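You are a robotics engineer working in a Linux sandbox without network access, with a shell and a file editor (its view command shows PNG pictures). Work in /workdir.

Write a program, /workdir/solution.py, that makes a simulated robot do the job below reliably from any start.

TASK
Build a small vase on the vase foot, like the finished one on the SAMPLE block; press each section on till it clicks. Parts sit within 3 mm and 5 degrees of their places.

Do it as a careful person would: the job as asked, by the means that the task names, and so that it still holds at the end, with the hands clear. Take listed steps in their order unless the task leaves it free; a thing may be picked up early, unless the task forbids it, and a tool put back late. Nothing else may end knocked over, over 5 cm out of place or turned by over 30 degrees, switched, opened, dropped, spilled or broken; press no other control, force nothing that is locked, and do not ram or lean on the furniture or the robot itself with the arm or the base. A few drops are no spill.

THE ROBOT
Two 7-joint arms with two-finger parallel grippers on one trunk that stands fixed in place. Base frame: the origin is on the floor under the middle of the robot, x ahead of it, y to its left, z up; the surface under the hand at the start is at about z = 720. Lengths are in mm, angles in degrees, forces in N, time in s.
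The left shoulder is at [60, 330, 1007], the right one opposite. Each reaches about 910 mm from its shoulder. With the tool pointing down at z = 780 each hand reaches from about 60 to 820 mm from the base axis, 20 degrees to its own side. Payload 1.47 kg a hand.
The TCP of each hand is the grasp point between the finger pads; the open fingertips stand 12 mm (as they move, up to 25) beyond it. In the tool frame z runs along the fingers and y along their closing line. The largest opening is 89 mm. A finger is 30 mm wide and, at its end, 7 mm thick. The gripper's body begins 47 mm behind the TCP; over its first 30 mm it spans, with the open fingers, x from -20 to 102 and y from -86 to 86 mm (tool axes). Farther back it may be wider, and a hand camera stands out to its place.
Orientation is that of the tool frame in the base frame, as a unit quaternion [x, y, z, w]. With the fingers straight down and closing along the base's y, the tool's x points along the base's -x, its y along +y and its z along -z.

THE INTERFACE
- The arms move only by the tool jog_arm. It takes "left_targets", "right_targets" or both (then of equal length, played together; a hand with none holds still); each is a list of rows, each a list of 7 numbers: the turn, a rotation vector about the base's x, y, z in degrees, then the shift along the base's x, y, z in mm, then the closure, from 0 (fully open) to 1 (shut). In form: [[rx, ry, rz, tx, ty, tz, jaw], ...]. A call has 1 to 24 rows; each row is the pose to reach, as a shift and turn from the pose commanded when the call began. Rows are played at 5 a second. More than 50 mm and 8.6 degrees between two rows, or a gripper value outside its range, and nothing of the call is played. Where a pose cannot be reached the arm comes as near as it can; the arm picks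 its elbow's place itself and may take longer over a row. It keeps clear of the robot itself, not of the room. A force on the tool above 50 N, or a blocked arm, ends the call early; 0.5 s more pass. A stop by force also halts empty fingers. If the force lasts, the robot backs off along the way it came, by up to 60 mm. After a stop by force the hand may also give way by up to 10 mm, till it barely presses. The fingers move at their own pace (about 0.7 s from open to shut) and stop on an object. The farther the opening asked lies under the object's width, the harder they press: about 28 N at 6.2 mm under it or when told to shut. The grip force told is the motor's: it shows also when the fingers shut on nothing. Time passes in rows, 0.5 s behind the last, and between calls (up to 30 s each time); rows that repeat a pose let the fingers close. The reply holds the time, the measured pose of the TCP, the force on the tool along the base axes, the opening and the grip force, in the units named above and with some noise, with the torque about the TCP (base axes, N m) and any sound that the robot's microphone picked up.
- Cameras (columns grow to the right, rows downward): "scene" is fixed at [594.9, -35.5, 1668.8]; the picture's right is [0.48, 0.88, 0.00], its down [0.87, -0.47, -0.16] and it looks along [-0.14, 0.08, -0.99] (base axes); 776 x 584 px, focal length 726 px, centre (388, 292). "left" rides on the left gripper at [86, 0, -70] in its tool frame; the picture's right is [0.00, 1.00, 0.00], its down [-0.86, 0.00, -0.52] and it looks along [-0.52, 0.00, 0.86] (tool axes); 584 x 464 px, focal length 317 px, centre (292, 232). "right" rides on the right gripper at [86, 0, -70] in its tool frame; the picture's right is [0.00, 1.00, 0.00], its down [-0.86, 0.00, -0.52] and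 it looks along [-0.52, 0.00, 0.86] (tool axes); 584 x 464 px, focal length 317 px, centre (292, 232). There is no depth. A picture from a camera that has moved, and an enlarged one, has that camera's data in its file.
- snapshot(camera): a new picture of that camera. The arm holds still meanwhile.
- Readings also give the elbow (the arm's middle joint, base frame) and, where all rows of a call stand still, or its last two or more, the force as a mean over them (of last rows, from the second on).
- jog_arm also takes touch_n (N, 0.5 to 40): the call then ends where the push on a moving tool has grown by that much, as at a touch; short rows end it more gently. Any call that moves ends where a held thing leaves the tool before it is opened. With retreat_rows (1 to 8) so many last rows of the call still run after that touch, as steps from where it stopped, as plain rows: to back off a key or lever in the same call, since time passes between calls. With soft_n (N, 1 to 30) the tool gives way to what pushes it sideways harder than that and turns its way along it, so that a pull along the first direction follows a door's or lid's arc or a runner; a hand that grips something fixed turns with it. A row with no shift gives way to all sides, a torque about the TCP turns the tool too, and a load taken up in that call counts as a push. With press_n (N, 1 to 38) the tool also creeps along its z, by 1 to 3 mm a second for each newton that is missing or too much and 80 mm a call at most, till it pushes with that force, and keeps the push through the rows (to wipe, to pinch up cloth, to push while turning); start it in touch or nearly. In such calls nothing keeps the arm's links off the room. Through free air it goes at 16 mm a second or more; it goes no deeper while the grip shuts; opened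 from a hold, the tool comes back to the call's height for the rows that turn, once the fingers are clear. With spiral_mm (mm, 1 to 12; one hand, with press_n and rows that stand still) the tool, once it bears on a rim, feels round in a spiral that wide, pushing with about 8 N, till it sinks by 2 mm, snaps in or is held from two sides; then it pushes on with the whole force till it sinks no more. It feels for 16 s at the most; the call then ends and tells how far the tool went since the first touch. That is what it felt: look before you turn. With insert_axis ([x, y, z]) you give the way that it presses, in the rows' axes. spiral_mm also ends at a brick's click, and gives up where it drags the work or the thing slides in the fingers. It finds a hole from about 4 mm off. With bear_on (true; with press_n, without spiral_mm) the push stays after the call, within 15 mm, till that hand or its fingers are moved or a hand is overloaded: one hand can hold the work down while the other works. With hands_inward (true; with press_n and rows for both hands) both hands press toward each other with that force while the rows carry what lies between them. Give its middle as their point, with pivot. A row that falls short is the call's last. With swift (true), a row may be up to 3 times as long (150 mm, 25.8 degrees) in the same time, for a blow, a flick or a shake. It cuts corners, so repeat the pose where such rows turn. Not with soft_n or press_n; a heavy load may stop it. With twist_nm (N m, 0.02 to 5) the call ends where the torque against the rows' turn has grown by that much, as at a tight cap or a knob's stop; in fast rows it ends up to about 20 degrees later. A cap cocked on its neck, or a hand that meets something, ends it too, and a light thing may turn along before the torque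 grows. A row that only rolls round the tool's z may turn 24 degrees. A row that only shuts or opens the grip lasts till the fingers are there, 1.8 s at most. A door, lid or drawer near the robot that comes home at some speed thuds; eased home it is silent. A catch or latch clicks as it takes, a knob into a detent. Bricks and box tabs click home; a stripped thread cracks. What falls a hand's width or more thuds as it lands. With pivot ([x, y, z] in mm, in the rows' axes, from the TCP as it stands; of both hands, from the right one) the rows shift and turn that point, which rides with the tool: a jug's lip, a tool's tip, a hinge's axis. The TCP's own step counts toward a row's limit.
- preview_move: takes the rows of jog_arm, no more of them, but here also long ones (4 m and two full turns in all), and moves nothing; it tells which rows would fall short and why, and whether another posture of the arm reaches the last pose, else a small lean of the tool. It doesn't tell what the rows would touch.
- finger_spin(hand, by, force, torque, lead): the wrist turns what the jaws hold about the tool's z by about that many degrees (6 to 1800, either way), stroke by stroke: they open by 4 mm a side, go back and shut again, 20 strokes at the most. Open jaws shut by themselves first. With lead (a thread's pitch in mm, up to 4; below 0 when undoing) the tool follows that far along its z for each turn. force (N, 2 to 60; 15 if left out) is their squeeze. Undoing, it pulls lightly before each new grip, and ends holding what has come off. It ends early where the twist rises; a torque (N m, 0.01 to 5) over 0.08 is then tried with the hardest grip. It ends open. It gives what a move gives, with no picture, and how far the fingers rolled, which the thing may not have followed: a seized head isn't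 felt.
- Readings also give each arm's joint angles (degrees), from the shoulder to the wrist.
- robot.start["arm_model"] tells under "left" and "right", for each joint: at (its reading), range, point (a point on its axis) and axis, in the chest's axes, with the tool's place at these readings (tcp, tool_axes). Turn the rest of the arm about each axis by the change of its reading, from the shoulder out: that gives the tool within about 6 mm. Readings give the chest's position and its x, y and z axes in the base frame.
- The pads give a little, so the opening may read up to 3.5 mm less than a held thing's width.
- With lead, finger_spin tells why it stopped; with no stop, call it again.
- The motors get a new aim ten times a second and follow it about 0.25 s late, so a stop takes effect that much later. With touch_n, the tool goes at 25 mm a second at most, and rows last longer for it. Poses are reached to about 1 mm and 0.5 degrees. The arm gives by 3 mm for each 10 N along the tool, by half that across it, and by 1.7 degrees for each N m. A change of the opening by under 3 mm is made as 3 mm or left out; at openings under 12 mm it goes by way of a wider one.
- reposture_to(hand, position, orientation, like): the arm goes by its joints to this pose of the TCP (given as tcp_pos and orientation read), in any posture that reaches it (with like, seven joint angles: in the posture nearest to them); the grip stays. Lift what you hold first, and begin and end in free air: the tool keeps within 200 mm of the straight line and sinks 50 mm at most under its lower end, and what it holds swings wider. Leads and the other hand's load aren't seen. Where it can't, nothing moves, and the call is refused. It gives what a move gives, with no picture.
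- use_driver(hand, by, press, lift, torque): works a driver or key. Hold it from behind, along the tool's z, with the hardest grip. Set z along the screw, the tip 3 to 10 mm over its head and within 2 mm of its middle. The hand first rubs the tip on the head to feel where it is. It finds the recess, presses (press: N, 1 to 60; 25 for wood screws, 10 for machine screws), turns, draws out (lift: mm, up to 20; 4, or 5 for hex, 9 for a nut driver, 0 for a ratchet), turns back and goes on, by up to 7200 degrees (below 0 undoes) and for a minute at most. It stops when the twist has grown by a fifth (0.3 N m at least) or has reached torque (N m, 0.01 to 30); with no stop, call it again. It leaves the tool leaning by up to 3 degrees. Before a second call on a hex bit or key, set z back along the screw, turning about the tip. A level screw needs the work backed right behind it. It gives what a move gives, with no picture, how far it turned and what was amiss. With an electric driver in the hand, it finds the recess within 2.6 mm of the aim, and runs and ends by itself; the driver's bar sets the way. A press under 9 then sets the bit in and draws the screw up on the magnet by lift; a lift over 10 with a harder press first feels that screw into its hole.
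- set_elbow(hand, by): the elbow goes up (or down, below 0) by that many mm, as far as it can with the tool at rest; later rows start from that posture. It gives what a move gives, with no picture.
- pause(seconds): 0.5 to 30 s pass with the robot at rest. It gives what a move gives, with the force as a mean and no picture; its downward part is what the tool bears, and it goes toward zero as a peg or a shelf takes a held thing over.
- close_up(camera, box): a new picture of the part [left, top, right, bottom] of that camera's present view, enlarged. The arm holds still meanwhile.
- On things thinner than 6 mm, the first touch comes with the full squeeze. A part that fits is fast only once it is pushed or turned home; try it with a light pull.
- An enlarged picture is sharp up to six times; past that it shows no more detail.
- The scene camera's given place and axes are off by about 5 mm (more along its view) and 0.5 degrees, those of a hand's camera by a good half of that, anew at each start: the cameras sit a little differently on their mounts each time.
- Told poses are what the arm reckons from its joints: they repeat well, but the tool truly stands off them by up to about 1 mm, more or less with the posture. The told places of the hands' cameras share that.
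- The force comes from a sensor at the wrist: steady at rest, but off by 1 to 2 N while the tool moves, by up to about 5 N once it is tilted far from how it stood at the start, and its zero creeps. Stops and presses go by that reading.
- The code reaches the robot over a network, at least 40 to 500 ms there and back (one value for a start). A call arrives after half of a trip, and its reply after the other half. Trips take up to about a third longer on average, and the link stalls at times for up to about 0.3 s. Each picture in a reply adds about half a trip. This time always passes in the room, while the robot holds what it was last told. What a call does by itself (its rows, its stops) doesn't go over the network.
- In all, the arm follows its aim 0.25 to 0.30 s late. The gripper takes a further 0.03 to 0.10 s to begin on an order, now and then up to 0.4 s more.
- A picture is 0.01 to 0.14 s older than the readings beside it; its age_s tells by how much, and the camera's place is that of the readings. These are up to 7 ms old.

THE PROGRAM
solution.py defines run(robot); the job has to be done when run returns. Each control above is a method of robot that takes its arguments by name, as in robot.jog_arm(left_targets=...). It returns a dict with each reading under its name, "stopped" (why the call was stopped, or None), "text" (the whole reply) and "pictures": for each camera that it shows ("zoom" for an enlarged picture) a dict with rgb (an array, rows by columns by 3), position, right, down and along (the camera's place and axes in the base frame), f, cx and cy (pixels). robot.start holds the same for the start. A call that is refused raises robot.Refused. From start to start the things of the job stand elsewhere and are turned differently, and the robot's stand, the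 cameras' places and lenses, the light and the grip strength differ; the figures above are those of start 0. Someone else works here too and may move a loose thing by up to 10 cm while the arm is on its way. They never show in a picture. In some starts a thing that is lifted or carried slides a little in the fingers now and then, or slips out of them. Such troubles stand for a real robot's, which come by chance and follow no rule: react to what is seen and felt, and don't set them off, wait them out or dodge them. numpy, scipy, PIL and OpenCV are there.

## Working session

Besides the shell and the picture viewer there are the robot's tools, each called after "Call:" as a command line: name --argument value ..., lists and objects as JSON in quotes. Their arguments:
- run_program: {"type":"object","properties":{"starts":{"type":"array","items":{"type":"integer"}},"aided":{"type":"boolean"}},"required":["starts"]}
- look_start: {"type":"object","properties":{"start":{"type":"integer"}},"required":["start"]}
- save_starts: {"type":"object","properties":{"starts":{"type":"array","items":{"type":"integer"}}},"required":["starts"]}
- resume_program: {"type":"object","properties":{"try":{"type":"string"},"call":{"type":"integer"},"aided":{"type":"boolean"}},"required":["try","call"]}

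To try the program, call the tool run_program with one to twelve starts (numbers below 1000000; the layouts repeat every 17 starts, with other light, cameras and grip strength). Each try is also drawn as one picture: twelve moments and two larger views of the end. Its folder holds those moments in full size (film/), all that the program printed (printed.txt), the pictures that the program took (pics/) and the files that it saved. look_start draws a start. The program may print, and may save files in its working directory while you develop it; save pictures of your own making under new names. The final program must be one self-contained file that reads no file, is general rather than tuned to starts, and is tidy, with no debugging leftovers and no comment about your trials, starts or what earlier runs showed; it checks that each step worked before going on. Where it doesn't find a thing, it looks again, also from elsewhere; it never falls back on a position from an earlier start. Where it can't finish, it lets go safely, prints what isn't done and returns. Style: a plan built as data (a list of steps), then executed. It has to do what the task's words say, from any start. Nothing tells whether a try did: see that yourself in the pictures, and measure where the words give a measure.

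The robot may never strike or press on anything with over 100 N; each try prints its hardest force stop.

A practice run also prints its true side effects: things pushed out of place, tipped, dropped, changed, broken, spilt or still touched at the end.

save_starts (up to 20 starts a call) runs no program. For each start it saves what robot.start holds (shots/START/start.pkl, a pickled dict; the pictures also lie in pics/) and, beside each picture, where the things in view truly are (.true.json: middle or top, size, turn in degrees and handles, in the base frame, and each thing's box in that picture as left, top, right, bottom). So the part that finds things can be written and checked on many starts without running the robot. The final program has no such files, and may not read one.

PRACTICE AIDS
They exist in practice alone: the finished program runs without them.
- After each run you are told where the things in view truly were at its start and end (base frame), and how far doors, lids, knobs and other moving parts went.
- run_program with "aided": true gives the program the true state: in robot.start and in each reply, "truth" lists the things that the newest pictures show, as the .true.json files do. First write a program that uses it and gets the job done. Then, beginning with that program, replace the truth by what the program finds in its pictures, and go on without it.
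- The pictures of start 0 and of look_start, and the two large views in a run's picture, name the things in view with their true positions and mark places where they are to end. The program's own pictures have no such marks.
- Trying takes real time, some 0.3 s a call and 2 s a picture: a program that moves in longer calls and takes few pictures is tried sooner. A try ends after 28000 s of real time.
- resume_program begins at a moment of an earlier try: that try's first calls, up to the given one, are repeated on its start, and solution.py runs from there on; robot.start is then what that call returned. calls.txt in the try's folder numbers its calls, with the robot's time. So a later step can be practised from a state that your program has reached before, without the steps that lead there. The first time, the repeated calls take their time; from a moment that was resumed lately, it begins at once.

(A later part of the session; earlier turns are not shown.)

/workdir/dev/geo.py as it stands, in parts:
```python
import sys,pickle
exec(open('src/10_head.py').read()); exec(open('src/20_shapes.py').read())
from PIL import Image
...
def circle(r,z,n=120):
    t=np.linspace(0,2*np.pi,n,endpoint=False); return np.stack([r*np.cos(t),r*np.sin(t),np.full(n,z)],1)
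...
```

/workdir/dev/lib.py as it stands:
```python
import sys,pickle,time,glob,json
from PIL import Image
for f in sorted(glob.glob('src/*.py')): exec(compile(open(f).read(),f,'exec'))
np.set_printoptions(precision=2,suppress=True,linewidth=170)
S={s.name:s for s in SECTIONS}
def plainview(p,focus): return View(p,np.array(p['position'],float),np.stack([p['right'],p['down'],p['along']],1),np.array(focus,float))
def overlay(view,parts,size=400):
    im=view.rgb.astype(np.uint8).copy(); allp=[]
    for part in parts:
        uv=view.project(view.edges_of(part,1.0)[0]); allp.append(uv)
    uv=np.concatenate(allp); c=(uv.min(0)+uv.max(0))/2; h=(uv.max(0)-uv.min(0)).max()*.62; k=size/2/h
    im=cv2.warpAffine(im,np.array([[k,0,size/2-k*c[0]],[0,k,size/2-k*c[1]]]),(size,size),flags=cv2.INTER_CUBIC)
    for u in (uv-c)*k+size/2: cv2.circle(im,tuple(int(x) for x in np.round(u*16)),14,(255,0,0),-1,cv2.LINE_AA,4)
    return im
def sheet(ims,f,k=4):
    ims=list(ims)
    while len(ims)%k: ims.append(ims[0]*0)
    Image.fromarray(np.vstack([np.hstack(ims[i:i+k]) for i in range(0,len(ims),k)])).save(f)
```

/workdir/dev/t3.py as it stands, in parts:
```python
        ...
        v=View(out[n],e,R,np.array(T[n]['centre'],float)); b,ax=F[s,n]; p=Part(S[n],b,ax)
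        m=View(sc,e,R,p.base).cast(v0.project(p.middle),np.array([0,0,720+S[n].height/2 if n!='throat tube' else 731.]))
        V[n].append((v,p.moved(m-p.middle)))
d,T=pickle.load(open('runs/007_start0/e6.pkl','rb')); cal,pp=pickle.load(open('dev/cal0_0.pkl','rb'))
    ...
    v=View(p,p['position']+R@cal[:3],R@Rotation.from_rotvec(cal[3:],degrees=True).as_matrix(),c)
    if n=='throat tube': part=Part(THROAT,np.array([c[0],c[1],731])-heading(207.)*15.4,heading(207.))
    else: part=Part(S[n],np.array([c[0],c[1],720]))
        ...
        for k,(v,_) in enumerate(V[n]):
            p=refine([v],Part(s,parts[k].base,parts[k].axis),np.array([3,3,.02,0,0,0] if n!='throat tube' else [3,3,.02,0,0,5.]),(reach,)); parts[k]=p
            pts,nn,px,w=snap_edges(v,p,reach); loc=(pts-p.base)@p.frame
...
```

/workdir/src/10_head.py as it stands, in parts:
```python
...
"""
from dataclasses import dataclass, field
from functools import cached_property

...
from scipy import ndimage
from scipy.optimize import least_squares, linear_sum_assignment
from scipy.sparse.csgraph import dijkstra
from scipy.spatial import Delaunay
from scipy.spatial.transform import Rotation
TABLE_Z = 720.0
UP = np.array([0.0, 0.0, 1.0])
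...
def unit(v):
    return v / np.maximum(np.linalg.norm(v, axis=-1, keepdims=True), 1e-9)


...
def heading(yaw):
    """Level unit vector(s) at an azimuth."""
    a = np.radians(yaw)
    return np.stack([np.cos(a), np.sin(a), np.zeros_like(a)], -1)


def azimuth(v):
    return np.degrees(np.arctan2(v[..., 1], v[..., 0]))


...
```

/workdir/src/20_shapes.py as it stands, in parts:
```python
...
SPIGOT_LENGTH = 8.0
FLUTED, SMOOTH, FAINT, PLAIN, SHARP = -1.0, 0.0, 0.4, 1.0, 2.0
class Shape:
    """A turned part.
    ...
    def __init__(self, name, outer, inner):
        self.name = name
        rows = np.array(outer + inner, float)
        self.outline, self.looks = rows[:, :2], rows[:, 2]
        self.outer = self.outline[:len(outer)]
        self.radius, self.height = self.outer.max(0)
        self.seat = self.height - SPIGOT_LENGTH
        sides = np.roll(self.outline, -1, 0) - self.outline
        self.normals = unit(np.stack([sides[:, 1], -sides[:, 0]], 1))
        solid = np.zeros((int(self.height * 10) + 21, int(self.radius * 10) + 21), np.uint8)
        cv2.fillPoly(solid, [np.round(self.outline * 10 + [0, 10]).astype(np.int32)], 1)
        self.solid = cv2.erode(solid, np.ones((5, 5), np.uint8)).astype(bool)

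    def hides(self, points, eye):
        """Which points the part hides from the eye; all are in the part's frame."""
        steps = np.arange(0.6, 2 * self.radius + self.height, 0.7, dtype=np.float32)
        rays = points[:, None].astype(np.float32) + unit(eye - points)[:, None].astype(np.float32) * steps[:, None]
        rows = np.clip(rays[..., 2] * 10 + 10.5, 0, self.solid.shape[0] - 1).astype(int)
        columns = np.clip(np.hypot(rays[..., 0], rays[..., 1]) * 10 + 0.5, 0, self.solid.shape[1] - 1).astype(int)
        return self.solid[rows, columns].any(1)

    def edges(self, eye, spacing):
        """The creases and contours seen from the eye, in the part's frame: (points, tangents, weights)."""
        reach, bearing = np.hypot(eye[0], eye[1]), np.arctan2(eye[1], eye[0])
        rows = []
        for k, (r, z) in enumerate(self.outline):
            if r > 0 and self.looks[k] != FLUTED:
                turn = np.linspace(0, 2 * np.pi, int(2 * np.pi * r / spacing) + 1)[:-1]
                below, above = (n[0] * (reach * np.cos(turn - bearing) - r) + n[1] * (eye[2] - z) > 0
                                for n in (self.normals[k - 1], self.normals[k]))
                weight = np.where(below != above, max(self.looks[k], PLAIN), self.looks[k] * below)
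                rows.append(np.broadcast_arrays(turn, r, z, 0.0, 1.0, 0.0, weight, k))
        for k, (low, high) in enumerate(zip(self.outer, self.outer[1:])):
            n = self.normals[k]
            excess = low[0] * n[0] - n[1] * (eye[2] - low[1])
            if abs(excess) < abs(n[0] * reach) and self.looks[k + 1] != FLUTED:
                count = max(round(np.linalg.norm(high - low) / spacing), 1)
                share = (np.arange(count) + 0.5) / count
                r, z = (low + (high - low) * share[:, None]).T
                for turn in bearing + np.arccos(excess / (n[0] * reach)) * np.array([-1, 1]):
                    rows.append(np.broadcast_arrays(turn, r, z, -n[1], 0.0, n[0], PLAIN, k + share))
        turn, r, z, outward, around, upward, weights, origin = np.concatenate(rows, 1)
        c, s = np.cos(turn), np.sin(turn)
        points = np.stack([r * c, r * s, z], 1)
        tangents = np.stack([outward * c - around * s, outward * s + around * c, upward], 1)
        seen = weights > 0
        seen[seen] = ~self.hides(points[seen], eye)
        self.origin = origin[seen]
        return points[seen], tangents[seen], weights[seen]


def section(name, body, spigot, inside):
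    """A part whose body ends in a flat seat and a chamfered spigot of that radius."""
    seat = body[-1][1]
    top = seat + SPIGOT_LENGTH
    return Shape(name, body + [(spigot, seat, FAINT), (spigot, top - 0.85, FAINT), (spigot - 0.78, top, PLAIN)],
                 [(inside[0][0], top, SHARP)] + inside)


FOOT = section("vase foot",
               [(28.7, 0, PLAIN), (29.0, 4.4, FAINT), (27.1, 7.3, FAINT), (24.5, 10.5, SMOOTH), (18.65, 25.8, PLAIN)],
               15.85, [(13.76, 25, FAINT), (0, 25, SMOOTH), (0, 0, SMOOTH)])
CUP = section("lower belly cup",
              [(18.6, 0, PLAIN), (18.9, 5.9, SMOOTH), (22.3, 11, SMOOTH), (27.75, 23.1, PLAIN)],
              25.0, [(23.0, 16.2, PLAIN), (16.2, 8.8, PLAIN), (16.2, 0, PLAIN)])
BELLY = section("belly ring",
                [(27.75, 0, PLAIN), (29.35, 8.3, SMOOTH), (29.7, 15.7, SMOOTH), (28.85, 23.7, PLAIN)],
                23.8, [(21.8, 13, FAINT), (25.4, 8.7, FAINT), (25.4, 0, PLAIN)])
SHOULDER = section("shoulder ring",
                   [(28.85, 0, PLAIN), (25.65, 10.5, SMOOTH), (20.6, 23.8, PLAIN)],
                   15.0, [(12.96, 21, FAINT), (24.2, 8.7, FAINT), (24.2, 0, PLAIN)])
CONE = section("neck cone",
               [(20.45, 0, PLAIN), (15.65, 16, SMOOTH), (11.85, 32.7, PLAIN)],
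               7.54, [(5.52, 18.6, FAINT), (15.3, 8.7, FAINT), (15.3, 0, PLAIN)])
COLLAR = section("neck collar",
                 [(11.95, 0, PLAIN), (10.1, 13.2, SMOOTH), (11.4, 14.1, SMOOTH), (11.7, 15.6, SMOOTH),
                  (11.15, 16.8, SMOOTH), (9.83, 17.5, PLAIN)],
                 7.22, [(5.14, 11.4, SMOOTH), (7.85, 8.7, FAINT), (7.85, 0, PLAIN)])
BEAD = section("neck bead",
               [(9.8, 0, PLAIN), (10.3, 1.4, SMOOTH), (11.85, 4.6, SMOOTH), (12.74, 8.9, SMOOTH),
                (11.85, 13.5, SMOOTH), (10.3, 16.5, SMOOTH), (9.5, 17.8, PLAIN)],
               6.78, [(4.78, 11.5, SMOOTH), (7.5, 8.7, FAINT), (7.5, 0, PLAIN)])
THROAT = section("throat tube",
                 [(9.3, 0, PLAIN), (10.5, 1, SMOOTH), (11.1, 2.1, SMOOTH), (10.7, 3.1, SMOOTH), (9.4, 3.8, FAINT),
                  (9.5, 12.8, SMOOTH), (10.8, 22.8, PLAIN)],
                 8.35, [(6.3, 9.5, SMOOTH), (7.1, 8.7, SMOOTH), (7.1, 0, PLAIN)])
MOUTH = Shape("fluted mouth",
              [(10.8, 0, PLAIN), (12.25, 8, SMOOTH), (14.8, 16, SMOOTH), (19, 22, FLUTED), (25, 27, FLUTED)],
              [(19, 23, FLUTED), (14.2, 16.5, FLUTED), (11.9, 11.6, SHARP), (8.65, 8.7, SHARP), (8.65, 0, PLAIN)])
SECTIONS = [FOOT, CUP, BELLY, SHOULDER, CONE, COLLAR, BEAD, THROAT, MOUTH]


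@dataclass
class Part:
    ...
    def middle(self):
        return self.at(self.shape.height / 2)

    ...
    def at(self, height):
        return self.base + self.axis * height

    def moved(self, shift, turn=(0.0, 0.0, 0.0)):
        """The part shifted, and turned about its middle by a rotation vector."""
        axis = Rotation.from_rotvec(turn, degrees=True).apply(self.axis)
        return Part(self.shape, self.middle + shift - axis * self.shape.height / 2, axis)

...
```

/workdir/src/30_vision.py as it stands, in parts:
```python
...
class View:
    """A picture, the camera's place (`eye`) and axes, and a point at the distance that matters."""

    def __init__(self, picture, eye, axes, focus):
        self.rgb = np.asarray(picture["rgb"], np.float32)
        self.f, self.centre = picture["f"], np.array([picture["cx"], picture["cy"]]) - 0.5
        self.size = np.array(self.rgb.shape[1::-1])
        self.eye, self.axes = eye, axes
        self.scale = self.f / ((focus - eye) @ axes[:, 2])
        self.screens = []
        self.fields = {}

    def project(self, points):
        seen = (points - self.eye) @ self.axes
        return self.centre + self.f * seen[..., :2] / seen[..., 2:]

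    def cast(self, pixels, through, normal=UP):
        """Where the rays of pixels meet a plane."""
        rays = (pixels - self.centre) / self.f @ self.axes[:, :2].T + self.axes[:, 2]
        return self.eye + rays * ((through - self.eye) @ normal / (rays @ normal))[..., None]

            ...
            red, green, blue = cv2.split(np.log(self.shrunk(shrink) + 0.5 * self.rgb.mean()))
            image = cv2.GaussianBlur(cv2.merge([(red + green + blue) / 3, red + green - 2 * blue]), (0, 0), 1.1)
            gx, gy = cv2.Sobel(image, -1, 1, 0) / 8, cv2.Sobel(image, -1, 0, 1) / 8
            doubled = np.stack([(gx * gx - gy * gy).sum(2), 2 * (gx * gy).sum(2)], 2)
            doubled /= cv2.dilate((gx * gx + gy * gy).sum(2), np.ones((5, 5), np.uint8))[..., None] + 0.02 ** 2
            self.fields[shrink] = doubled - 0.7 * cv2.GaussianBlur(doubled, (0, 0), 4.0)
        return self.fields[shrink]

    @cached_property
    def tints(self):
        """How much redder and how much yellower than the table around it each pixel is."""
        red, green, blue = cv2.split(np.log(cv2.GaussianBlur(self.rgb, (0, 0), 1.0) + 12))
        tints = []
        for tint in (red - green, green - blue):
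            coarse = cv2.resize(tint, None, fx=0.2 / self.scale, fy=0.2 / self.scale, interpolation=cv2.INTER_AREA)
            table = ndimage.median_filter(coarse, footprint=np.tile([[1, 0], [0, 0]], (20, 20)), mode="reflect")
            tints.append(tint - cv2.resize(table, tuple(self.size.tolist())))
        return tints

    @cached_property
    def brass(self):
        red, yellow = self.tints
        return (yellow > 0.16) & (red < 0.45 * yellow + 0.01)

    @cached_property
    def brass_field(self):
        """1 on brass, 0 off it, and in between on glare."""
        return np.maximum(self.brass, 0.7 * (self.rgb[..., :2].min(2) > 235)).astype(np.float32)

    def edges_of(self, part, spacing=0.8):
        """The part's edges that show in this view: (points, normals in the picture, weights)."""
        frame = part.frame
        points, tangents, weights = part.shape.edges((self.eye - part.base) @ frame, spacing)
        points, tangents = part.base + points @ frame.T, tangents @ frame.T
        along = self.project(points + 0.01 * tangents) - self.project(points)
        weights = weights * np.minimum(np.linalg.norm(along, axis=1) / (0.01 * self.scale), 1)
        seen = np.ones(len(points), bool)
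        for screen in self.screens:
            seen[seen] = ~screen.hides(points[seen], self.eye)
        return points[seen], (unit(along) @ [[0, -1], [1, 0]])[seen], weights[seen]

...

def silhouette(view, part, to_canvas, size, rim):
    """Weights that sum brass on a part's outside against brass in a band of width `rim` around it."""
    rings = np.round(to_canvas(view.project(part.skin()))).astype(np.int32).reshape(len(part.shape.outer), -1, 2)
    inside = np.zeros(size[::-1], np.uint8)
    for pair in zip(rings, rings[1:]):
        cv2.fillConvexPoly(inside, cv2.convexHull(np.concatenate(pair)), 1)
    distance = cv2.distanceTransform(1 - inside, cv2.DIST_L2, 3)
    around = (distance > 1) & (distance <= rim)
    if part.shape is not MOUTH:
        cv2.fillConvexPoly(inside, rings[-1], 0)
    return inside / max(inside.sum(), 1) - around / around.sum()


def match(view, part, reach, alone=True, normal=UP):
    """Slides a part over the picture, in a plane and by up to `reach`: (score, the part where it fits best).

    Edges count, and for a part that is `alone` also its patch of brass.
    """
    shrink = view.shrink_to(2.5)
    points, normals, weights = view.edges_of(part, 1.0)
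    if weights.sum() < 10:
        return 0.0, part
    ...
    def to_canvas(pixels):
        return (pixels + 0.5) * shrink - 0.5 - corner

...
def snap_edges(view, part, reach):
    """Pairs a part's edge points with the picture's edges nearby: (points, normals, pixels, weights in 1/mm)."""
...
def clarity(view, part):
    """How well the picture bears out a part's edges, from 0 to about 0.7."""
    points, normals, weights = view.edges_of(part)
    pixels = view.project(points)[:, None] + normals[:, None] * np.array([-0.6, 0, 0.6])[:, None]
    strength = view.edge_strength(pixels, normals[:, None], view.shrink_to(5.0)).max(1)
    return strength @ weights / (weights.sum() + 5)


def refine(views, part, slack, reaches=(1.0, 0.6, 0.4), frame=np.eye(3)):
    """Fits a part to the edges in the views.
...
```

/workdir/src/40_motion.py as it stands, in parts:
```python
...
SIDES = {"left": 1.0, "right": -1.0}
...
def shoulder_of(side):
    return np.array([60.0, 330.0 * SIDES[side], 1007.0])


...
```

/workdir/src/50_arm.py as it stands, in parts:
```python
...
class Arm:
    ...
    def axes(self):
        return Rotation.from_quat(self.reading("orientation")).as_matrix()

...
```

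View /workdir/v/a.png

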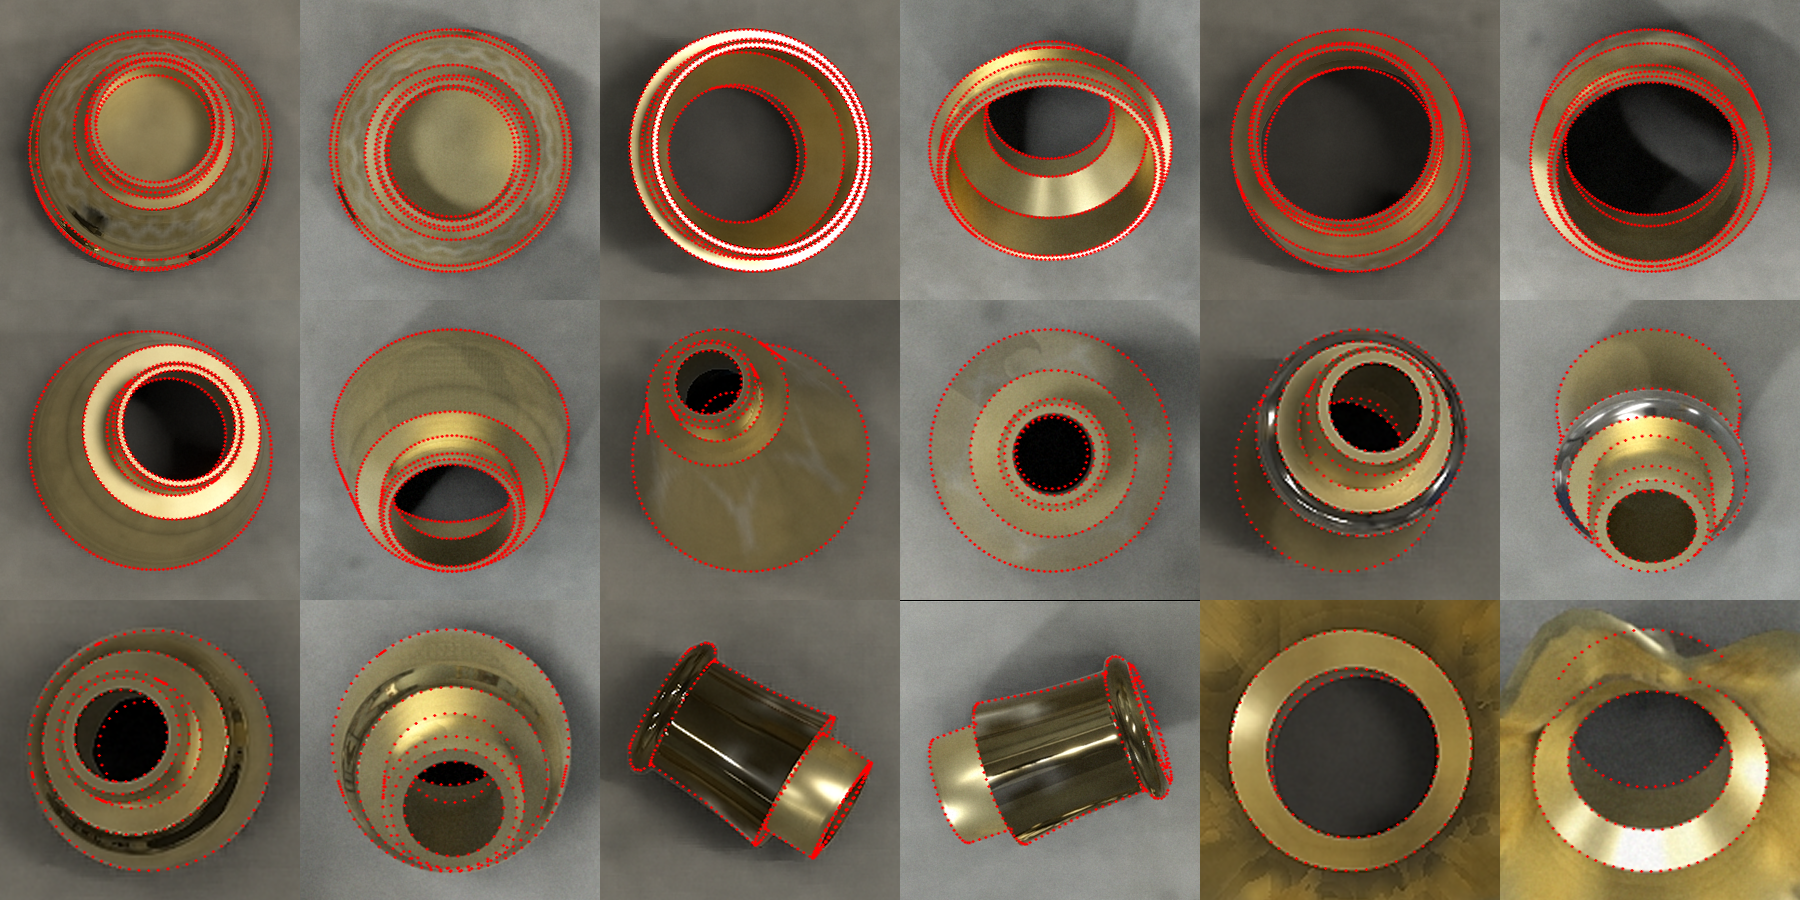

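```bash
cd /workdir && python3 - <<'EOF'
s=open('src/20_shapes.py').read()
a=s.index('def section('); b=s.index('@dataclass')
s=s[:a]+'''def section(name, body, spigot, inside):
    """A part whose body ends in a flat seat and a chamfered spigot of that radius."""
    seat = body[-1][1]
    top = seat + SPIGOT_LENGTH
    return Shape(name, body + [(spigot, seat, FAINT), (spigot, top - 1.25, FAINT), (spigot - 0.8, top, PLAIN)],
                 [(inside[0][0], top, SHARP)] + inside)


FOOT = section("vase foot",
               [(28.4, 0, PLAIN), (28.8, 5.2, FAINT), (27.1, 7.1, FAINT), (24.3, 10.4, SMOOTH), (18.6, 25.8, PLAIN)],
               15.85, [(13.74, 24.2, FAINT), (0, 24.2, SMOOTH), (0, 0, SMOOTH)])
CUP = section("lower belly cup",
              [(18.55, 0, PLAIN), (18.9, 5.9, SMOOTH), (22.2, 11, SMOOTH), (27.75, 23.05, PLAIN)],
              25.0, [(22.95, 16.8, PLAIN), (16.1, 8.6, PLAIN), (16.1, 0, PLAIN)])
BELLY = section("belly ring",
                [(27.75, 0, PLAIN), (29.35, 8.3, SMOOTH), (29.4, 15.7, SMOOTH), (28.85, 23.7, PLAIN)],
                23.65, [(21.6, 14, SMOOTH), (25.35, 8.7, SMOOTH), (25.35, 0, PLAIN)])
SHOULDER = section("shoulder ring",
                   [(28.75, 0, PLAIN), (25.4, 10.4, SMOOTH), (20.55, 23.85, PLAIN)],
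                   14.97, [(12.92, 22, PLAIN), (24.2, 8.7, FAINT), (24.2, 0, PLAIN)])
CONE = section("neck cone",
               [(20.5, 0, PLAIN), (15.5, 16, SMOOTH), (11.87, 32.6, PLAIN)],
               7.57, [(5.5, 18.5, SMOOTH), (15.3, 8.7, FAINT), (15.3, 0, PLAIN)])
COLLAR = section("neck collar",
                 [(11.93, 0, PLAIN), (10.1, 13.2, SMOOTH), (11.5, 14.1, SMOOTH), (11.65, 15.9, SMOOTH),
                  (11.13, 16.8, SMOOTH), (9.83, 17.55, PLAIN)],
                 7.24, [(5.1, 11.3, SMOOTH), (7.85, 8.7, FAINT), (7.85, 0, PLAIN)])
BEAD = section("neck bead",
               [(9.75, 0, PLAIN), (10.3, 1.4, SMOOTH), (11.75, 4.7, SMOOTH), (12.6, 8.7, SMOOTH),
                (11.7, 13.7, SMOOTH), (10.3, 16.5, SMOOTH), (9.55, 17.75, PLAIN)],
               6.8, [(4.75, 12, SMOOTH), (7.55, 8.7, FAINT), (7.55, 0, PLAIN)])
THROAT = section("throat tube",
                 [(8.9, 0, PLAIN), (10.25, 1.2, SMOOTH), (10.6, 2.05, SMOOTH), (10.25, 2.8, SMOOTH),
                  (8.9, 3.7, SMOOTH), (9.2, 12.9, SMOOTH), (10.77, 22.6, PLAIN)],
                 8.3, [(6.3, 9.5, SMOOTH), (7.1, 8.7, SMOOTH), (7.1, 0, PLAIN)])
MOUTH = Shape("fluted mouth",
              [(10.76, 0, PLAIN), (12.25, 8, SMOOTH), (14.8, 16, SMOOTH), (19, 22, FLUTED), (25, 27, FLUTED)],
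              [(19, 23, FLUTED), (14.2, 16.5, FLUTED), (11.86, 11.45, SHARP), (8.45, 8.8, SHARP), (8.7, 0, PLAIN)])
SECTIONS = [FOOT, CUP, BELLY, SHOULDER, CONE, COLLAR, BEAD, THROAT, MOUTH]


'''+s[b:]
s=s.replace("weight = np.where(below != above, max(self.looks[k], PLAIN), self.looks[k] * below)",
"contour = (below != above) & (k < len(self.outer))\n                weight = np.maximum(self.looks[k] * (below | above), PLAIN * contour)")
open('src/20_shapes.py','w').write(s)
s=open('dev/t3.py').read()
s=s.replace("if n!='throat tube' else [3,3,.02,0,0,5.]","if n!='throat tube' else [3,3,.1,.0,.0,5.]").replace("else 731.]))\n","else 730.4]))\n        if n=='throat tube': p=p.moved(0*m,np.cross(p.axis,UP)*3)\n")
s=s.replace("np.array([c[0],c[1],731])-heading(207.)*15.4,heading(207.))","np.array([c[0],c[1],729.6])-heading(207.)*15.4,unit(heading(207.)+UP*.052))")
s=s.replace("(0,-1)]","(0,1,2,3,4,5,6,7,8,9,-2,-1)]")
open('dev/t3.py','w').write(s)
EOF
python3 dev/t3.py throat | tail -3
```

```text
throat tube 0.51
   [(9.1, 0.0), (10.39, 1.07), (10.6, 2.07), (10.17, 2.57), (8.75, 3.32), (9.27, 12.98), (10.8, 22.64), (8.03, 22.64), (8.03, 30.21), (6.43, 30.65), (6.28, 30.65), (6.28, 9.5), (7.1, 8.7), (7.35, -0.0)]
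   vis [0.53, 0.61, 0.47, 0.48, 0.29, 0.37, 0.42, 0.31, 0.17, 0.54, 0.4, None, None, 0.25]
```

View /workdir/v/a.png

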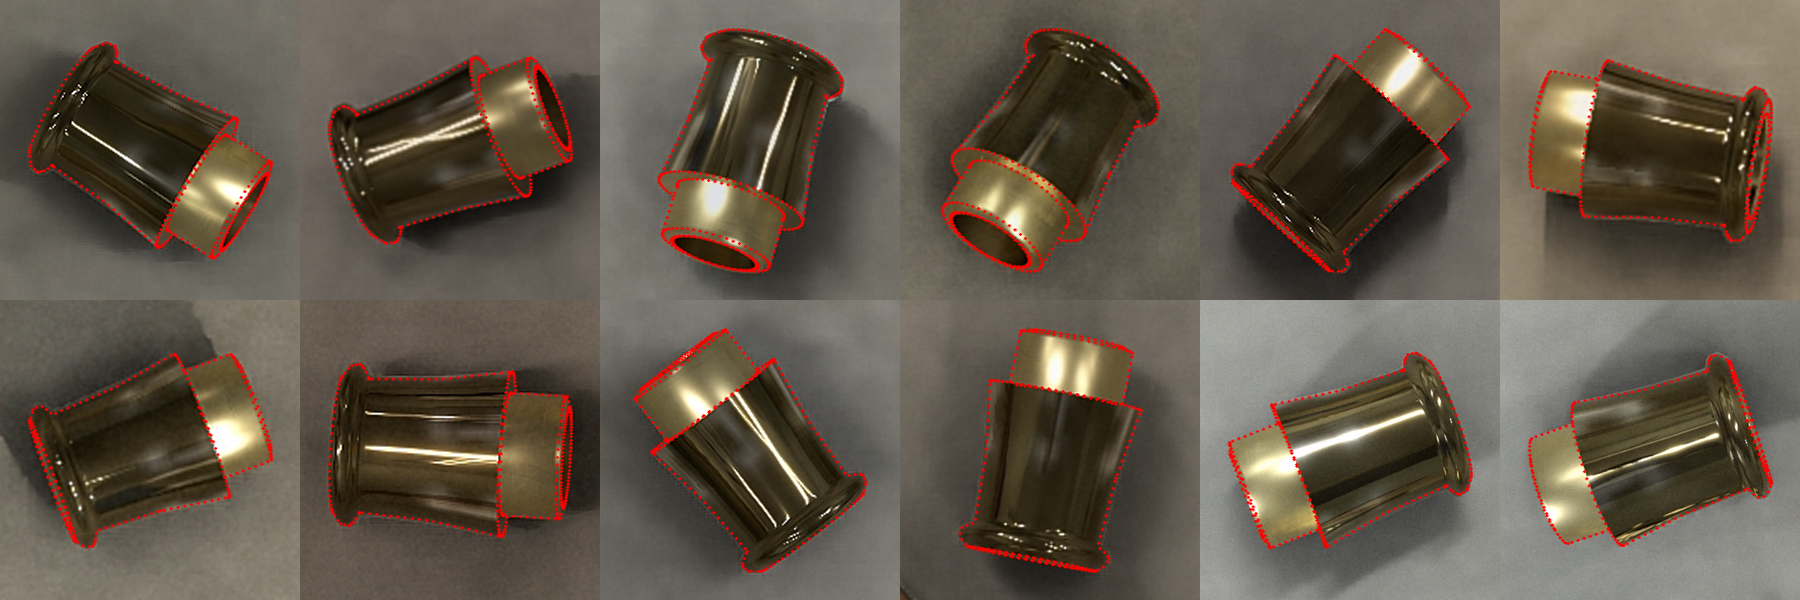

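```bash
cd /workdir && python3 - <<'EOF'
s=open('src/20_shapes.py').read()
s=s.replace('''[(8.9, 0, PLAIN), (10.25, 1.2, SMOOTH), (10.6, 2.05, SMOOTH), (10.25, 2.8, SMOOTH),
                  (8.9, 3.7, SMOOTH), (9.2, 12.9, SMOOTH), (10.77, 22.6, PLAIN)],
                 8.3, [(6.3, 9.5''','''[(9.1, 0, PLAIN), (10.35, 1.1, SMOOTH), (10.6, 2.05, SMOOTH), (10.2, 2.7, SMOOTH),
                  (8.8, 3.4, FAINT), (9.27, 13, SMOOTH), (10.8, 22.65, PLAIN)],
                 8.15, [(6.25, 9.5''')
s=s.replace('''        self.outer = self.outline[:len(outer)]
''','''        self.outer = self.outline[:len(outer)]
        self.outer_rows, self.inner_rows = rows[:len(outer)], rows[len(outer):]
''').replace("rows = np.array(outer + inner, float)","rows = np.array([*outer, *inner], float)")
s=s.replace('''        self.seat = self.height - SPIGOT_LENGTH
''','''        self.seat, self.spigot = self.height - SPIGOT_LENGTH, self.outer[-2, 0]
''')
s=s.replace('''    def hides(self, points, eye):
        """Which points the part hides''','''    @cached_property
    def rests(self):
        """The ways it can rest on a table, upright first: (elevation of its axis, height of its middle)."""
        rows, columns = np.nonzero(self.solid)
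        weight_at = np.array([0.0, np.average(rows / 10 - 1, weights=columns)])
        outside = np.concatenate([self.outer, self.outer * [-1, 1]])
        hull = outside[ConvexHull(outside).vertices]
        rests = []
        for low, high in zip(hull, np.roll(hull, -1, 0)):
            side = unit(high - low)
            normal = np.array([side[1], -side[0]])
            if normal[0] > -0.01 and (low - weight_at) @ side < 0.5 and (high - weight_at) @ side > -0.5:
                rests.append((np.degrees(np.arcsin(-normal[1])), (low - [0, self.height / 2]) @ normal))
        return sorted(rests, reverse=True)

    def hides(self, points, eye):
        """Which points the part hides''')
s=s.replace('''

@dataclass
class Part:''','''LEVELS = np.cumsum([0.0] + [shape.seat for shape in SECTIONS[:-1]])


@cache
def vase(count):
    """The shape of the first sections, pressed together."""
    top = count - 1
    outer = [SECTIONS[k].outer_rows[:None if k == top else -3] + [0, LEVELS[k], 0] for k in range(count)]
    inner = [SECTIONS[k].inner_rows[:-1 if k else None] * [1, 1, k == top] + [0, LEVELS[k], 0] for k in range(count)]
    return Shape("vase", np.concatenate(outer), np.concatenate(inner[::-1]))


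@dataclass
class Part:''')
s=s.replace('''    def hides(self, points, eye):
        return self.shape''','''    def seen_from(self, position, axes):
        """The part in the frame of a tool; `carried_to` is the way back."""
        return Part(self.shape, (self.base - position) @ axes, self.axis @ axes)

    def carried_to(self, position, axes):
        return Part(self.shape, position + axes @ self.base, axes @ self.axis)

    def column(self, margin=0.0):
        """The upright cylinder around it: (x, y, radius, top)."""
        skin = self.skin()
        return [*self.middle[:2], np.linalg.norm((skin - self.middle)[:, :2], axis=1).max() + margin, skin[:, 2].max()]

    def hides(self, points, eye):
        return self.shape''')
s+='''def resting(shape, place, rest, direction=0.0):
    """A part on the table with its middle over `place` and, unless upright, its top toward that azimuth."""
    elevation, height = rest
    axis = heading(direction) * np.cos(np.radians(elevation)) + UP * np.sin(np.radians(elevation))
    return Part(shape, np.array([*place[:2], TABLE_Z + height]) - axis * shape.height / 2, axis)


'''
s=s.replace("steps = np.arange(0.6, 2 * self.radius + self.height, 0.7, dtype=np.float32)","steps = np.arange(0.6, min(2 * self.radius + self.height, 140), 0.7, dtype=np.float32)")
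open('src/20_shapes.py','w').write(s)
s=open('src/10_head.py').read()
s=s.replace("from functools import cached_property","from functools import cache, cached_property").replace("import Delaunay","import ConvexHull").replace("least_squares, linear_sum_assignment","least_squares").replace("from dataclasses","from copy import copy\nfrom dataclasses")
open('src/10_head.py','w').write(s)
EOF
python3 - <<'EOF'
import os; os.chdir('/workdir')
exec(open('dev/lib.py').read())
for s in SECTIONS: print(s.name,np.round(s.rests,1).tolist())
print(LEVELS, vase(9).height, vase(2).outline)
EOF
```

```text
vase foot [[90.0, 16.9], [-25.3, 21.0], [-90.0, 16.9]]
lower belly cup [[90.0, 15.5], [21.8, 23.0], [-22.2, 28.5], [-32.6, 28.8], [-90.0, 15.5]]
belly ring [[90.0, 15.8], [0.4, 29.4], [-3.9, 29.3], [-90.0, 15.8]]
shoulder ring [[90.0, 15.9], [-19.8, 22.0], [-38.6, 21.0], [-90.0, 15.9]]
neck cone [[90.0, 20.3], [-14.8, 14.6], [-90.0, 20.3]]
neck collar [[90.0, 12.8], [-1.0, 11.7], [-27.7, 11.8], [-90.0, 12.8]]
neck bead [[90.0, 12.9], [12.0, 13.2], [-10.2, 11.7], [-24.4, 11.0], [-90.0, 12.9]]
throat tube [[90.0, 15.3], [0.6, 10.7], [-90.0, 15.3]]
fluted mouth [[90.0, 13.5], [27.8, 15.8], [-90.0, 13.5]]
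[  0.    25.8   48.85  72.55  96.4  129.   146.55 164.3  186.95] 213.95000000000002 [[28.4   0.  ]
 [28.8   5.2 ]
 [27.1   7.1 ]
 [24.3  10.4 ]
 [18.6  25.8 ]
 [18.55 25.8 ]
 [18.9  31.7 ]
 [22.2  36.8 ]
 [27.75 48.85]
 [25.   48.85]
 [25.   55.6 ]
 [24.2  56.85]
 [22.95 56.85]
 [22.95 42.6 ]
 [16.1  34.4 ]
 [13.74 33.8 ]
 [13.74 24.2 ]
 [ 0.   24.2 ]
 [ 0.    0.  ]]
```

```bash
cd /workdir && python3 - <<'EOF'
s=open('src/30_vision.py').read()
s=s.replace('''    def project(self, points):''','''    def remounted(self, mount):
        """The view with its camera shifted and turned by `mount`, in the camera's own axes."""
        view = copy(self)
        view.eye = self.eye + self.axes @ mount[:3]
        view.axes = self.axes @ Rotation.from_rotvec(mount[3:], degrees=True).as_matrix()
        return view

    def project(self, points):''')
s=s.replace('''    def __init__(self, picture, eye, axes, focus):
        self.rgb = np.asarray(picture["rgb"], np.float32)
''','''    def __init__(self, picture, eye, axes, focus, screens=()):
        self.rgb = np.asarray(picture["rgb"], np.float32)
''').replace("        self.screens = []\n","        self.screens = list(screens)\n")
s=s.replace('''        seen = np.ones(len(points), bool)
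''','''        seen = (np.abs(self.project(points) - self.size / 2) < self.size / 2 - 3).all(1)
''')
s+='''def fit_mount(views, parts):
    """From views of one upright part, each fitted alone: (the camera's error on its mount, the part)."""
    pairs = [snap_edges(view, part, 0.4) for view, part in zip(views, parts)]
    start = np.array([0, 0, 0, 0, 0, 0, *np.median([part.base for part in parts], 0)[:2], TABLE_Z])

    def misses(guess):
        return np.concatenate([
            np.sum((view.remounted(guess[:6]).project(points - part.base + guess[6:]) - pixels) * normals, 1)
            * weights * np.sqrt(100 / len(weights))
            for view, part, (points, normals, pixels, weights) in zip(views, parts, pairs)]
            + [(guess - start) / [3, 3, 3, 0.35, 0.35, 0.35, 20, 20, 0.4]])

    best = least_squares(misses, start).x
    return best[:6], Part(parts[0].shape, best[6:])


class Camera:
    """A camera that stands fixed."""

    def __init__(self, robot, name):
        self.robot, self.name = robot, name
        self.lens = robot.start["pictures"][name]

    def view_of(self, picture, focus):
        return View(picture, np.array(picture["position"], float), camera_axes(picture), focus)

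    def foreseen(self, focus):
        """What the whole picture covers now, without taking one."""
        return self.view_of(self.lens, focus)

    def overview(self):
        picture = self.robot.snapshot(camera=self.name)["pictures"][self.name]
        return self.view_of(picture, self.foreseen(UP).cast(np.array([picture["cx"], picture["cy"]]), TABLE_Z * UP))

    def close_up(self, focus, span):
        """An enlarged picture, about `span` mm high around a point."""
        whole = self.foreseen(focus)
        half = whole.size * np.clip(span * whole.scale / whole.size[1], 1 / 6, 1) / 2
        middle = np.clip(whole.project(focus), half, whole.size - half)
        box = np.round([*(middle - half), *(middle + half)]).astype(int).tolist()
        return self.view_of(self.robot.close_up(camera=self.name, box=box)["pictures"]["zoom"], focus)


def camera_axes(picture):
    return np.array([picture["right"], picture["down"], picture["along"]], float).T


'''
open('src/30_vision.py','w').write(s)
EOF
cat > src/35_survey.py <<'EOF'
# ---------------------------------------------------------------------------
# What stands where on the bench
# ---------------------------------------------------------------------------

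BLOCK_TOP = TABLE_Z + 28.0
CLUTTER_TOP = TABLE_Z + 32.0
MAP_CORNER, MAP_CELL, MAP_CELLS = np.array([-200.0, -900.0]), 3.0, (500, 600)
SURE, LIKELY = 1.0, 0.8


class Patch:
    """A patch of brass in an overview, with its close-up and the shapes tried on it."""

    def __init__(self, place, span, area):
        self.place, self.span, self.area = place, span, area
        self.view = None
        self.tried = {}

    def same_as(self, other):
        return np.linalg.norm(self.place - other.place) < 2.5 and abs(self.area - other.area) < 0.15 * self.area + 60

    def fit(self, shape, rest):
        """(score, part) for a shape that rests here in that way."""
        if (shape, rest) not in self.tried:
            middle = self.view.cast(self.view.project(self.place), (TABLE_Z + rest[1]) * UP)
            reach = max(self.span / 2 - shape.radius, 0) + 12
            directions = [0.0] if abs(rest[0]) > 89 else np.arange(0.0, 360, 10)
            score, part = max((match(self.view, resting(shape, middle, rest, direction), reach)
                               for direction in directions), key=lambda found: found[0])
            sharp = refine([self.view], part, np.array([3, 3, 15, 0, 0, 10.0]))
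            level = self.view.cast(self.view.project(sharp.middle), part.middle)
            self.tried[shape, rest] = score + clarity(self.view, sharp), sharp.moved(level - sharp.middle)
        return self.tried[shape, rest]


def brass_patches(view, without):
    """The patches of brass on the table's near part, leaving out the outline of the part `without`."""
    mask = view.brass.astype(np.uint8)
    if without:
        cv2.fillConvexPoly(mask, np.round(view.project(without.skin()[:24])).astype(np.int32), 0)
        mask[cv2.dilate(covered(view, without), disc(3 * view.scale)) > 0] = 0
    closed = cv2.morphologyEx(mask, cv2.MORPH_CLOSE, disc(5 * view.scale))
    patches = []
    for outline in cv2.findContours(closed, cv2.RETR_EXTERNAL, cv2.CHAIN_APPROX_NONE)[0]:
        middle, radius = cv2.minEnclosingCircle(outline)
        place = view.cast(np.array(middle), (TABLE_Z + 15) * UP)
        scale = view.f / ((place - view.eye) @ view.axes[:, 2])
        patch = Patch(place, 2 * radius / scale, cv2.contourArea(cv2.convexHull(outline)) / scale ** 2)
        reach = min(np.linalg.norm((place - shoulder_of(side))[:2]) for side in SIDES)
        if patch.area > 70 and patch.span < 260 and reach < 920 and place[0] > 100:
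            patches.append(patch)
    return patches


def disc(radius):
    return cv2.getStructuringElement(cv2.MORPH_ELLIPSE, (2 * round(radius) + 1,) * 2)


def find_sample(view):
    """The finished vase on its block, or None: the best fit among the big patches that border on wood."""
    shape, found = vase(len(SECTIONS)), [(0.3, None)]
    for patch in brass_patches(view, None):
        if patch.area > 1800:
            middle = view.cast(view.project(patch.place), (BLOCK_TOP + 100) * UP)
            score, part = match(view, match(view, Part(shape, middle - 100 * UP), 70)[1], 20)
            around = np.round(view.project(part.base + 38 * heading(np.arange(0.0, 360, 10)))).astype(int)
            columns, rows = np.clip(around, 0, view.size - 1).T
            if view.wood[rows, columns].mean() > 0.12:
                found.append((score, part))
    return max(found, key=lambda entry: entry[0])[1]


def find_clutter(view):
    """Places of low things that are not of brass: what is wooden, or far darker or brighter than the table."""
    grey = np.log(cv2.GaussianBlur(view.rgb.mean(2), (0, 0), 1.0) + 8)
    window = np.ones((round(45 * view.scale),) * 2, np.uint8)
    odd = np.maximum(cv2.morphologyEx(grey, cv2.MORPH_BLACKHAT, window), cv2.morphologyEx(grey, cv2.MORPH_TOPHAT, window))
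    near_brass = cv2.dilate(view.brass.astype(np.uint8), disc(16 * view.scale)) > 0
    mask = cv2.morphologyEx((view.wood | (odd > 0.65) & ~near_brass).astype(np.uint8), cv2.MORPH_OPEN, disc(1))
    rows, columns = np.nonzero(mask)
    return view.cast(np.stack([columns, rows], 1), (CLUTTER_TOP - 8) * UP)


class Bench:
    """What is known of the table: the loose sections, the vase so far, the sample and the clutter."""

    def __init__(self, robot):
        self.scene = Camera(robot, "scene")
        self.built = 1
        self.loose, self.stack, self.sample = {}, None, None
        self.clutter = None
        self.places = []
        self.patches = []
        self.errors = []

    def corrected(self, points):
        """Points from the scene camera, less the error that the hand cameras found in it nearby."""
        if not self.errors:
            return points
        places, errors = np.array(self.errors).transpose(1, 0, 2)
        weights = 1 / (np.sum((points[..., None, :2] - places[:, :2]) ** 2, -1) + 60.0 ** 2)
        return points + weights @ (errors * [1, 1, 0]) / weights.sum(-1, keepdims=True)

    def note(self, part):
        """Takes in a hand camera's measure of a loose section or of the vase's top."""
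        old = self.loose.get(part.shape) or self.top
        error = (part.middle - old.middle) * [1, 1, 0]
        if np.linalg.norm(error) < (8 if self.errors else 25):
            self.errors.append((old.middle, self.corrected(old.middle) - old.middle + error))
        if part.shape in self.loose:
            self.loose[part.shape] = part
        else:
            self.stack = self.stack.moved(error)

    @property
    def top(self):
        """The uppermost section of the vase so far."""
        return Part(SECTIONS[self.built - 1], self.stack.at(LEVELS[self.built - 1]))

    def survey(self):
        """Finds everything anew in the scene camera's picture; the arms must be out of the way."""
        view = self.scene.overview()
        sample = find_sample(view)
        self.patches = [next((old for old in self.patches if old.same_as(patch)), patch)
                        for patch in brass_patches(view, sample)]
        found = recognise(self.scene, self.patches, [vase(self.built), *SECTIONS[self.built:]], [sample] if sample else [])
        found = {shape: part.moved(self.corrected(part.middle) - part.middle) for shape, part in found.items()}
        self.stack = found.pop(vase(self.built), None)
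        self.loose = found
        self.places += [part.middle for part in found.values()
                        if all(np.linalg.norm((part.middle - place)[:2]) > 20 for place in self.places)]
        if sample:
            self.sample = Part(sample.shape, self.corrected(sample.base))
        cells = np.round((self.corrected(find_clutter(view))[:, :2] - MAP_CORNER) / MAP_CELL).astype(int)
        free = np.ones(MAP_CELLS, bool)
        free[tuple(np.clip(cells, 0, np.array(MAP_CELLS) - 1).T)] = False
        self.clutter = ndimage.distance_transform_edt(free) * MAP_CELL

    def obstacles(self, without=None):
        """Everything on the table but the loose section `without`."""
        doubt = 3.0 if self.errors else 15.0
        columns = [part.column(doubt) for shape, part in self.loose.items() if shape is not without]
        for whole in (self.stack, self.sample):
            if whole:
                columns += [[*whole.base[:2], SECTIONS[k].radius + doubt, whole.base[2] + LEVELS[k] + SECTIONS[k].height]
                            for k in (0, 2, 3, 4, 7, 8) if LEVELS[k] < whole.shape.seat]
                columns.append([*whole.base[:2], 13 + doubt, whole.top[2]])
        return Obstacles(np.array(columns).reshape(-1, 4), self.clutter)


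def recognise(camera, patches, shapes, screens):
    """Shares out the shapes among the patches: the sure upright ones first, then those left in any way."""
    for patch in patches:
        if patch.view is None:
            patch.view = camera.close_up(patch.place, max(1.3 * patch.span, 120))
            patch.view.screens += screens
    found = {}

    def share_out(fits, least):
        for score, part in sorted(fits, key=lambda fit: -fit[0]):
            apart = all(np.linalg.norm((part.middle - other.middle)[:2]) > 0.75 * (part.shape.radius + other.shape.radius)
                        for other in found.values())
            if score > least and apart and part.shape not in found:
                found[part.shape] = part

    def explained(patch):
        return any(np.linalg.norm(patch.view.project(part.middle) - patch.view.project(patch.place)) / patch.view.scale
                   + patch.span / 2 < max(part.shape.radius, part.shape.height / 2) + 14 for part in found.values())

    share_out([patch.fit(shape, shape.rests[0]) for patch in patches for shape in shapes], SURE)
    share_out([patch.fit(shape, rest) for patch in patches if not explained(patch)
               for shape in shapes if shape not in found
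               for rest in (shape.rests if shape in SECTIONS else shape.rests[:1])], LIKELY)
    return found


EOF
python3 - <<'EOF'
s=open('/workdir/src/30_vision.py').read()
a=s.index('def silhouette('); b=s.index('def match(')
s=s[:a]+'''def covered(view, part, to_canvas=np.asarray, size=None):
    """The mask of a part's outline in a view, or on a canvas of that size."""
    rings = np.round(to_canvas(view.project(part.skin()))).astype(np.int32).reshape(len(part.shape.outer), -1, 2)
    mask = np.zeros((view.size if size is None else size)[::-1], np.uint8)
    for pair in zip(rings, rings[1:]):
        cv2.fillConvexPoly(mask, cv2.convexHull(np.concatenate(pair)), 1)
    return mask


def silhouette(view, part, to_canvas, size, rim):
    """Weights that sum brass on a part's outside against brass in a band of width `rim` around it."""
    inside = covered(view, part, to_canvas, size)
    distance = cv2.distanceTransform(1 - inside, cv2.DIST_L2, 3)
    around = (distance > 1) & (distance <= rim)
    if part.shape.outer_rows[-1, 2] != FLUTED:
        cv2.fillConvexPoly(inside, np.round(to_canvas(view.project(part.skin()[-24:]))).astype(np.int32), 0)
    return inside / max(inside.sum(), 1) - around / max(around.sum(), 1)


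'''+s[b:]
s=s.replace('''    @cached_property
    def brass_field''','''    @cached_property
    def wood(self):
        red, yellow = self.tints
        return (red > 0.13) & (red > 0.6 * yellow)

    @cached_property
    def brass_field''')
open('/workdir/src/30_vision.py','w').write(s)
s=open('/workdir/src/35_survey.py').read()
s=s.replace("        cv2.fillConvexPoly(mask, np.round(view.project(without.skin()[:24])).astype(np.int32), 0)\n","")
open('/workdir/src/35_survey.py','w').write(s)
EOF
cat > dev/t4.py <<'EOF'
exec(open('dev/lib.py').read())
D=pickle.load(open('data/survey.pkl','rb')); ims=[]
for s in sorted(D):
    sc,out,T=D[s]; v=plainview(sc,[500,0,720]); t0=time.time()
    sm=find_sample(v); ps=brass_patches(v,sm)
    off=np.mean([min((p.place-T[n]['centre'] for p in ps),key=np.linalg.norm) for n in S],0)
    print(s,None if sm is None else (sm.base-off)[:2]-T['small sample vase']['centre'][:2] if 'small sample vase' in T else sm.base,len(ps),max(np.linalg.norm(min((p.place-off-T[n]['centre'] for p in ps),key=np.linalg.norm)[:2]) for n in S).round(1),round(time.time()-t0,1))
    im=sc['rgb'].copy(); c=np.round(v.project(find_clutter(v))).astype(int); im[c[:,1],c[:,0]]=(0,0,255)
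    for p in ps: cv2.circle(im,tuple(np.round(v.project(p.place)).astype(int).tolist()),int(p.span/2*v.scale+3),(255,0,0),2)
    if sm: cv2.drawContours(im,cv2.findContours(covered(v,sm),0,1)[0],-1,(0,255,0),1)
    ims.append(cv2.resize(im,(466,350),interpolation=cv2.INTER_AREA))
sheet(ims[:16],'v/a.png',4)
EOF
python3 dev/t4.py
```

```text
17 [-1.16 -0.81] 10 6.9 0.8
18 [-2.02 -4.12] 9 4.4 1.0
19 [-2.96 -1.05] 9 7.8 0.8
20 [-1.25  1.65] 12 4.7 0.9
21 [-0.86 -2.77] 9 4.6 0.7
22 [-2.18 -5.02] 13 8.8 1.0
23 [-4.   -0.68] 13 7.6 1.1
24 [-3.26  0.95] 9 5.2 0.7
25 [ 2.51 -0.26] 11 2.7 0.7
26 [-2.43  1.3 ] 10 11.0 0.8
27 [-0.64 -1.11] 11 7.5 0.9
28 [ 1.19 -1.12] 10 4.3 0.9
29 [-0.85  0.66] 9 3.8 0.6
30 [-1.37  0.29] 10 4.7 0.7
31 [0.63 2.15] 9 5.4 0.6
32 [-2.33  0.92] 9 3.8 0.7
33 [-3.57 -1.74] 9 5.0 0.5
```

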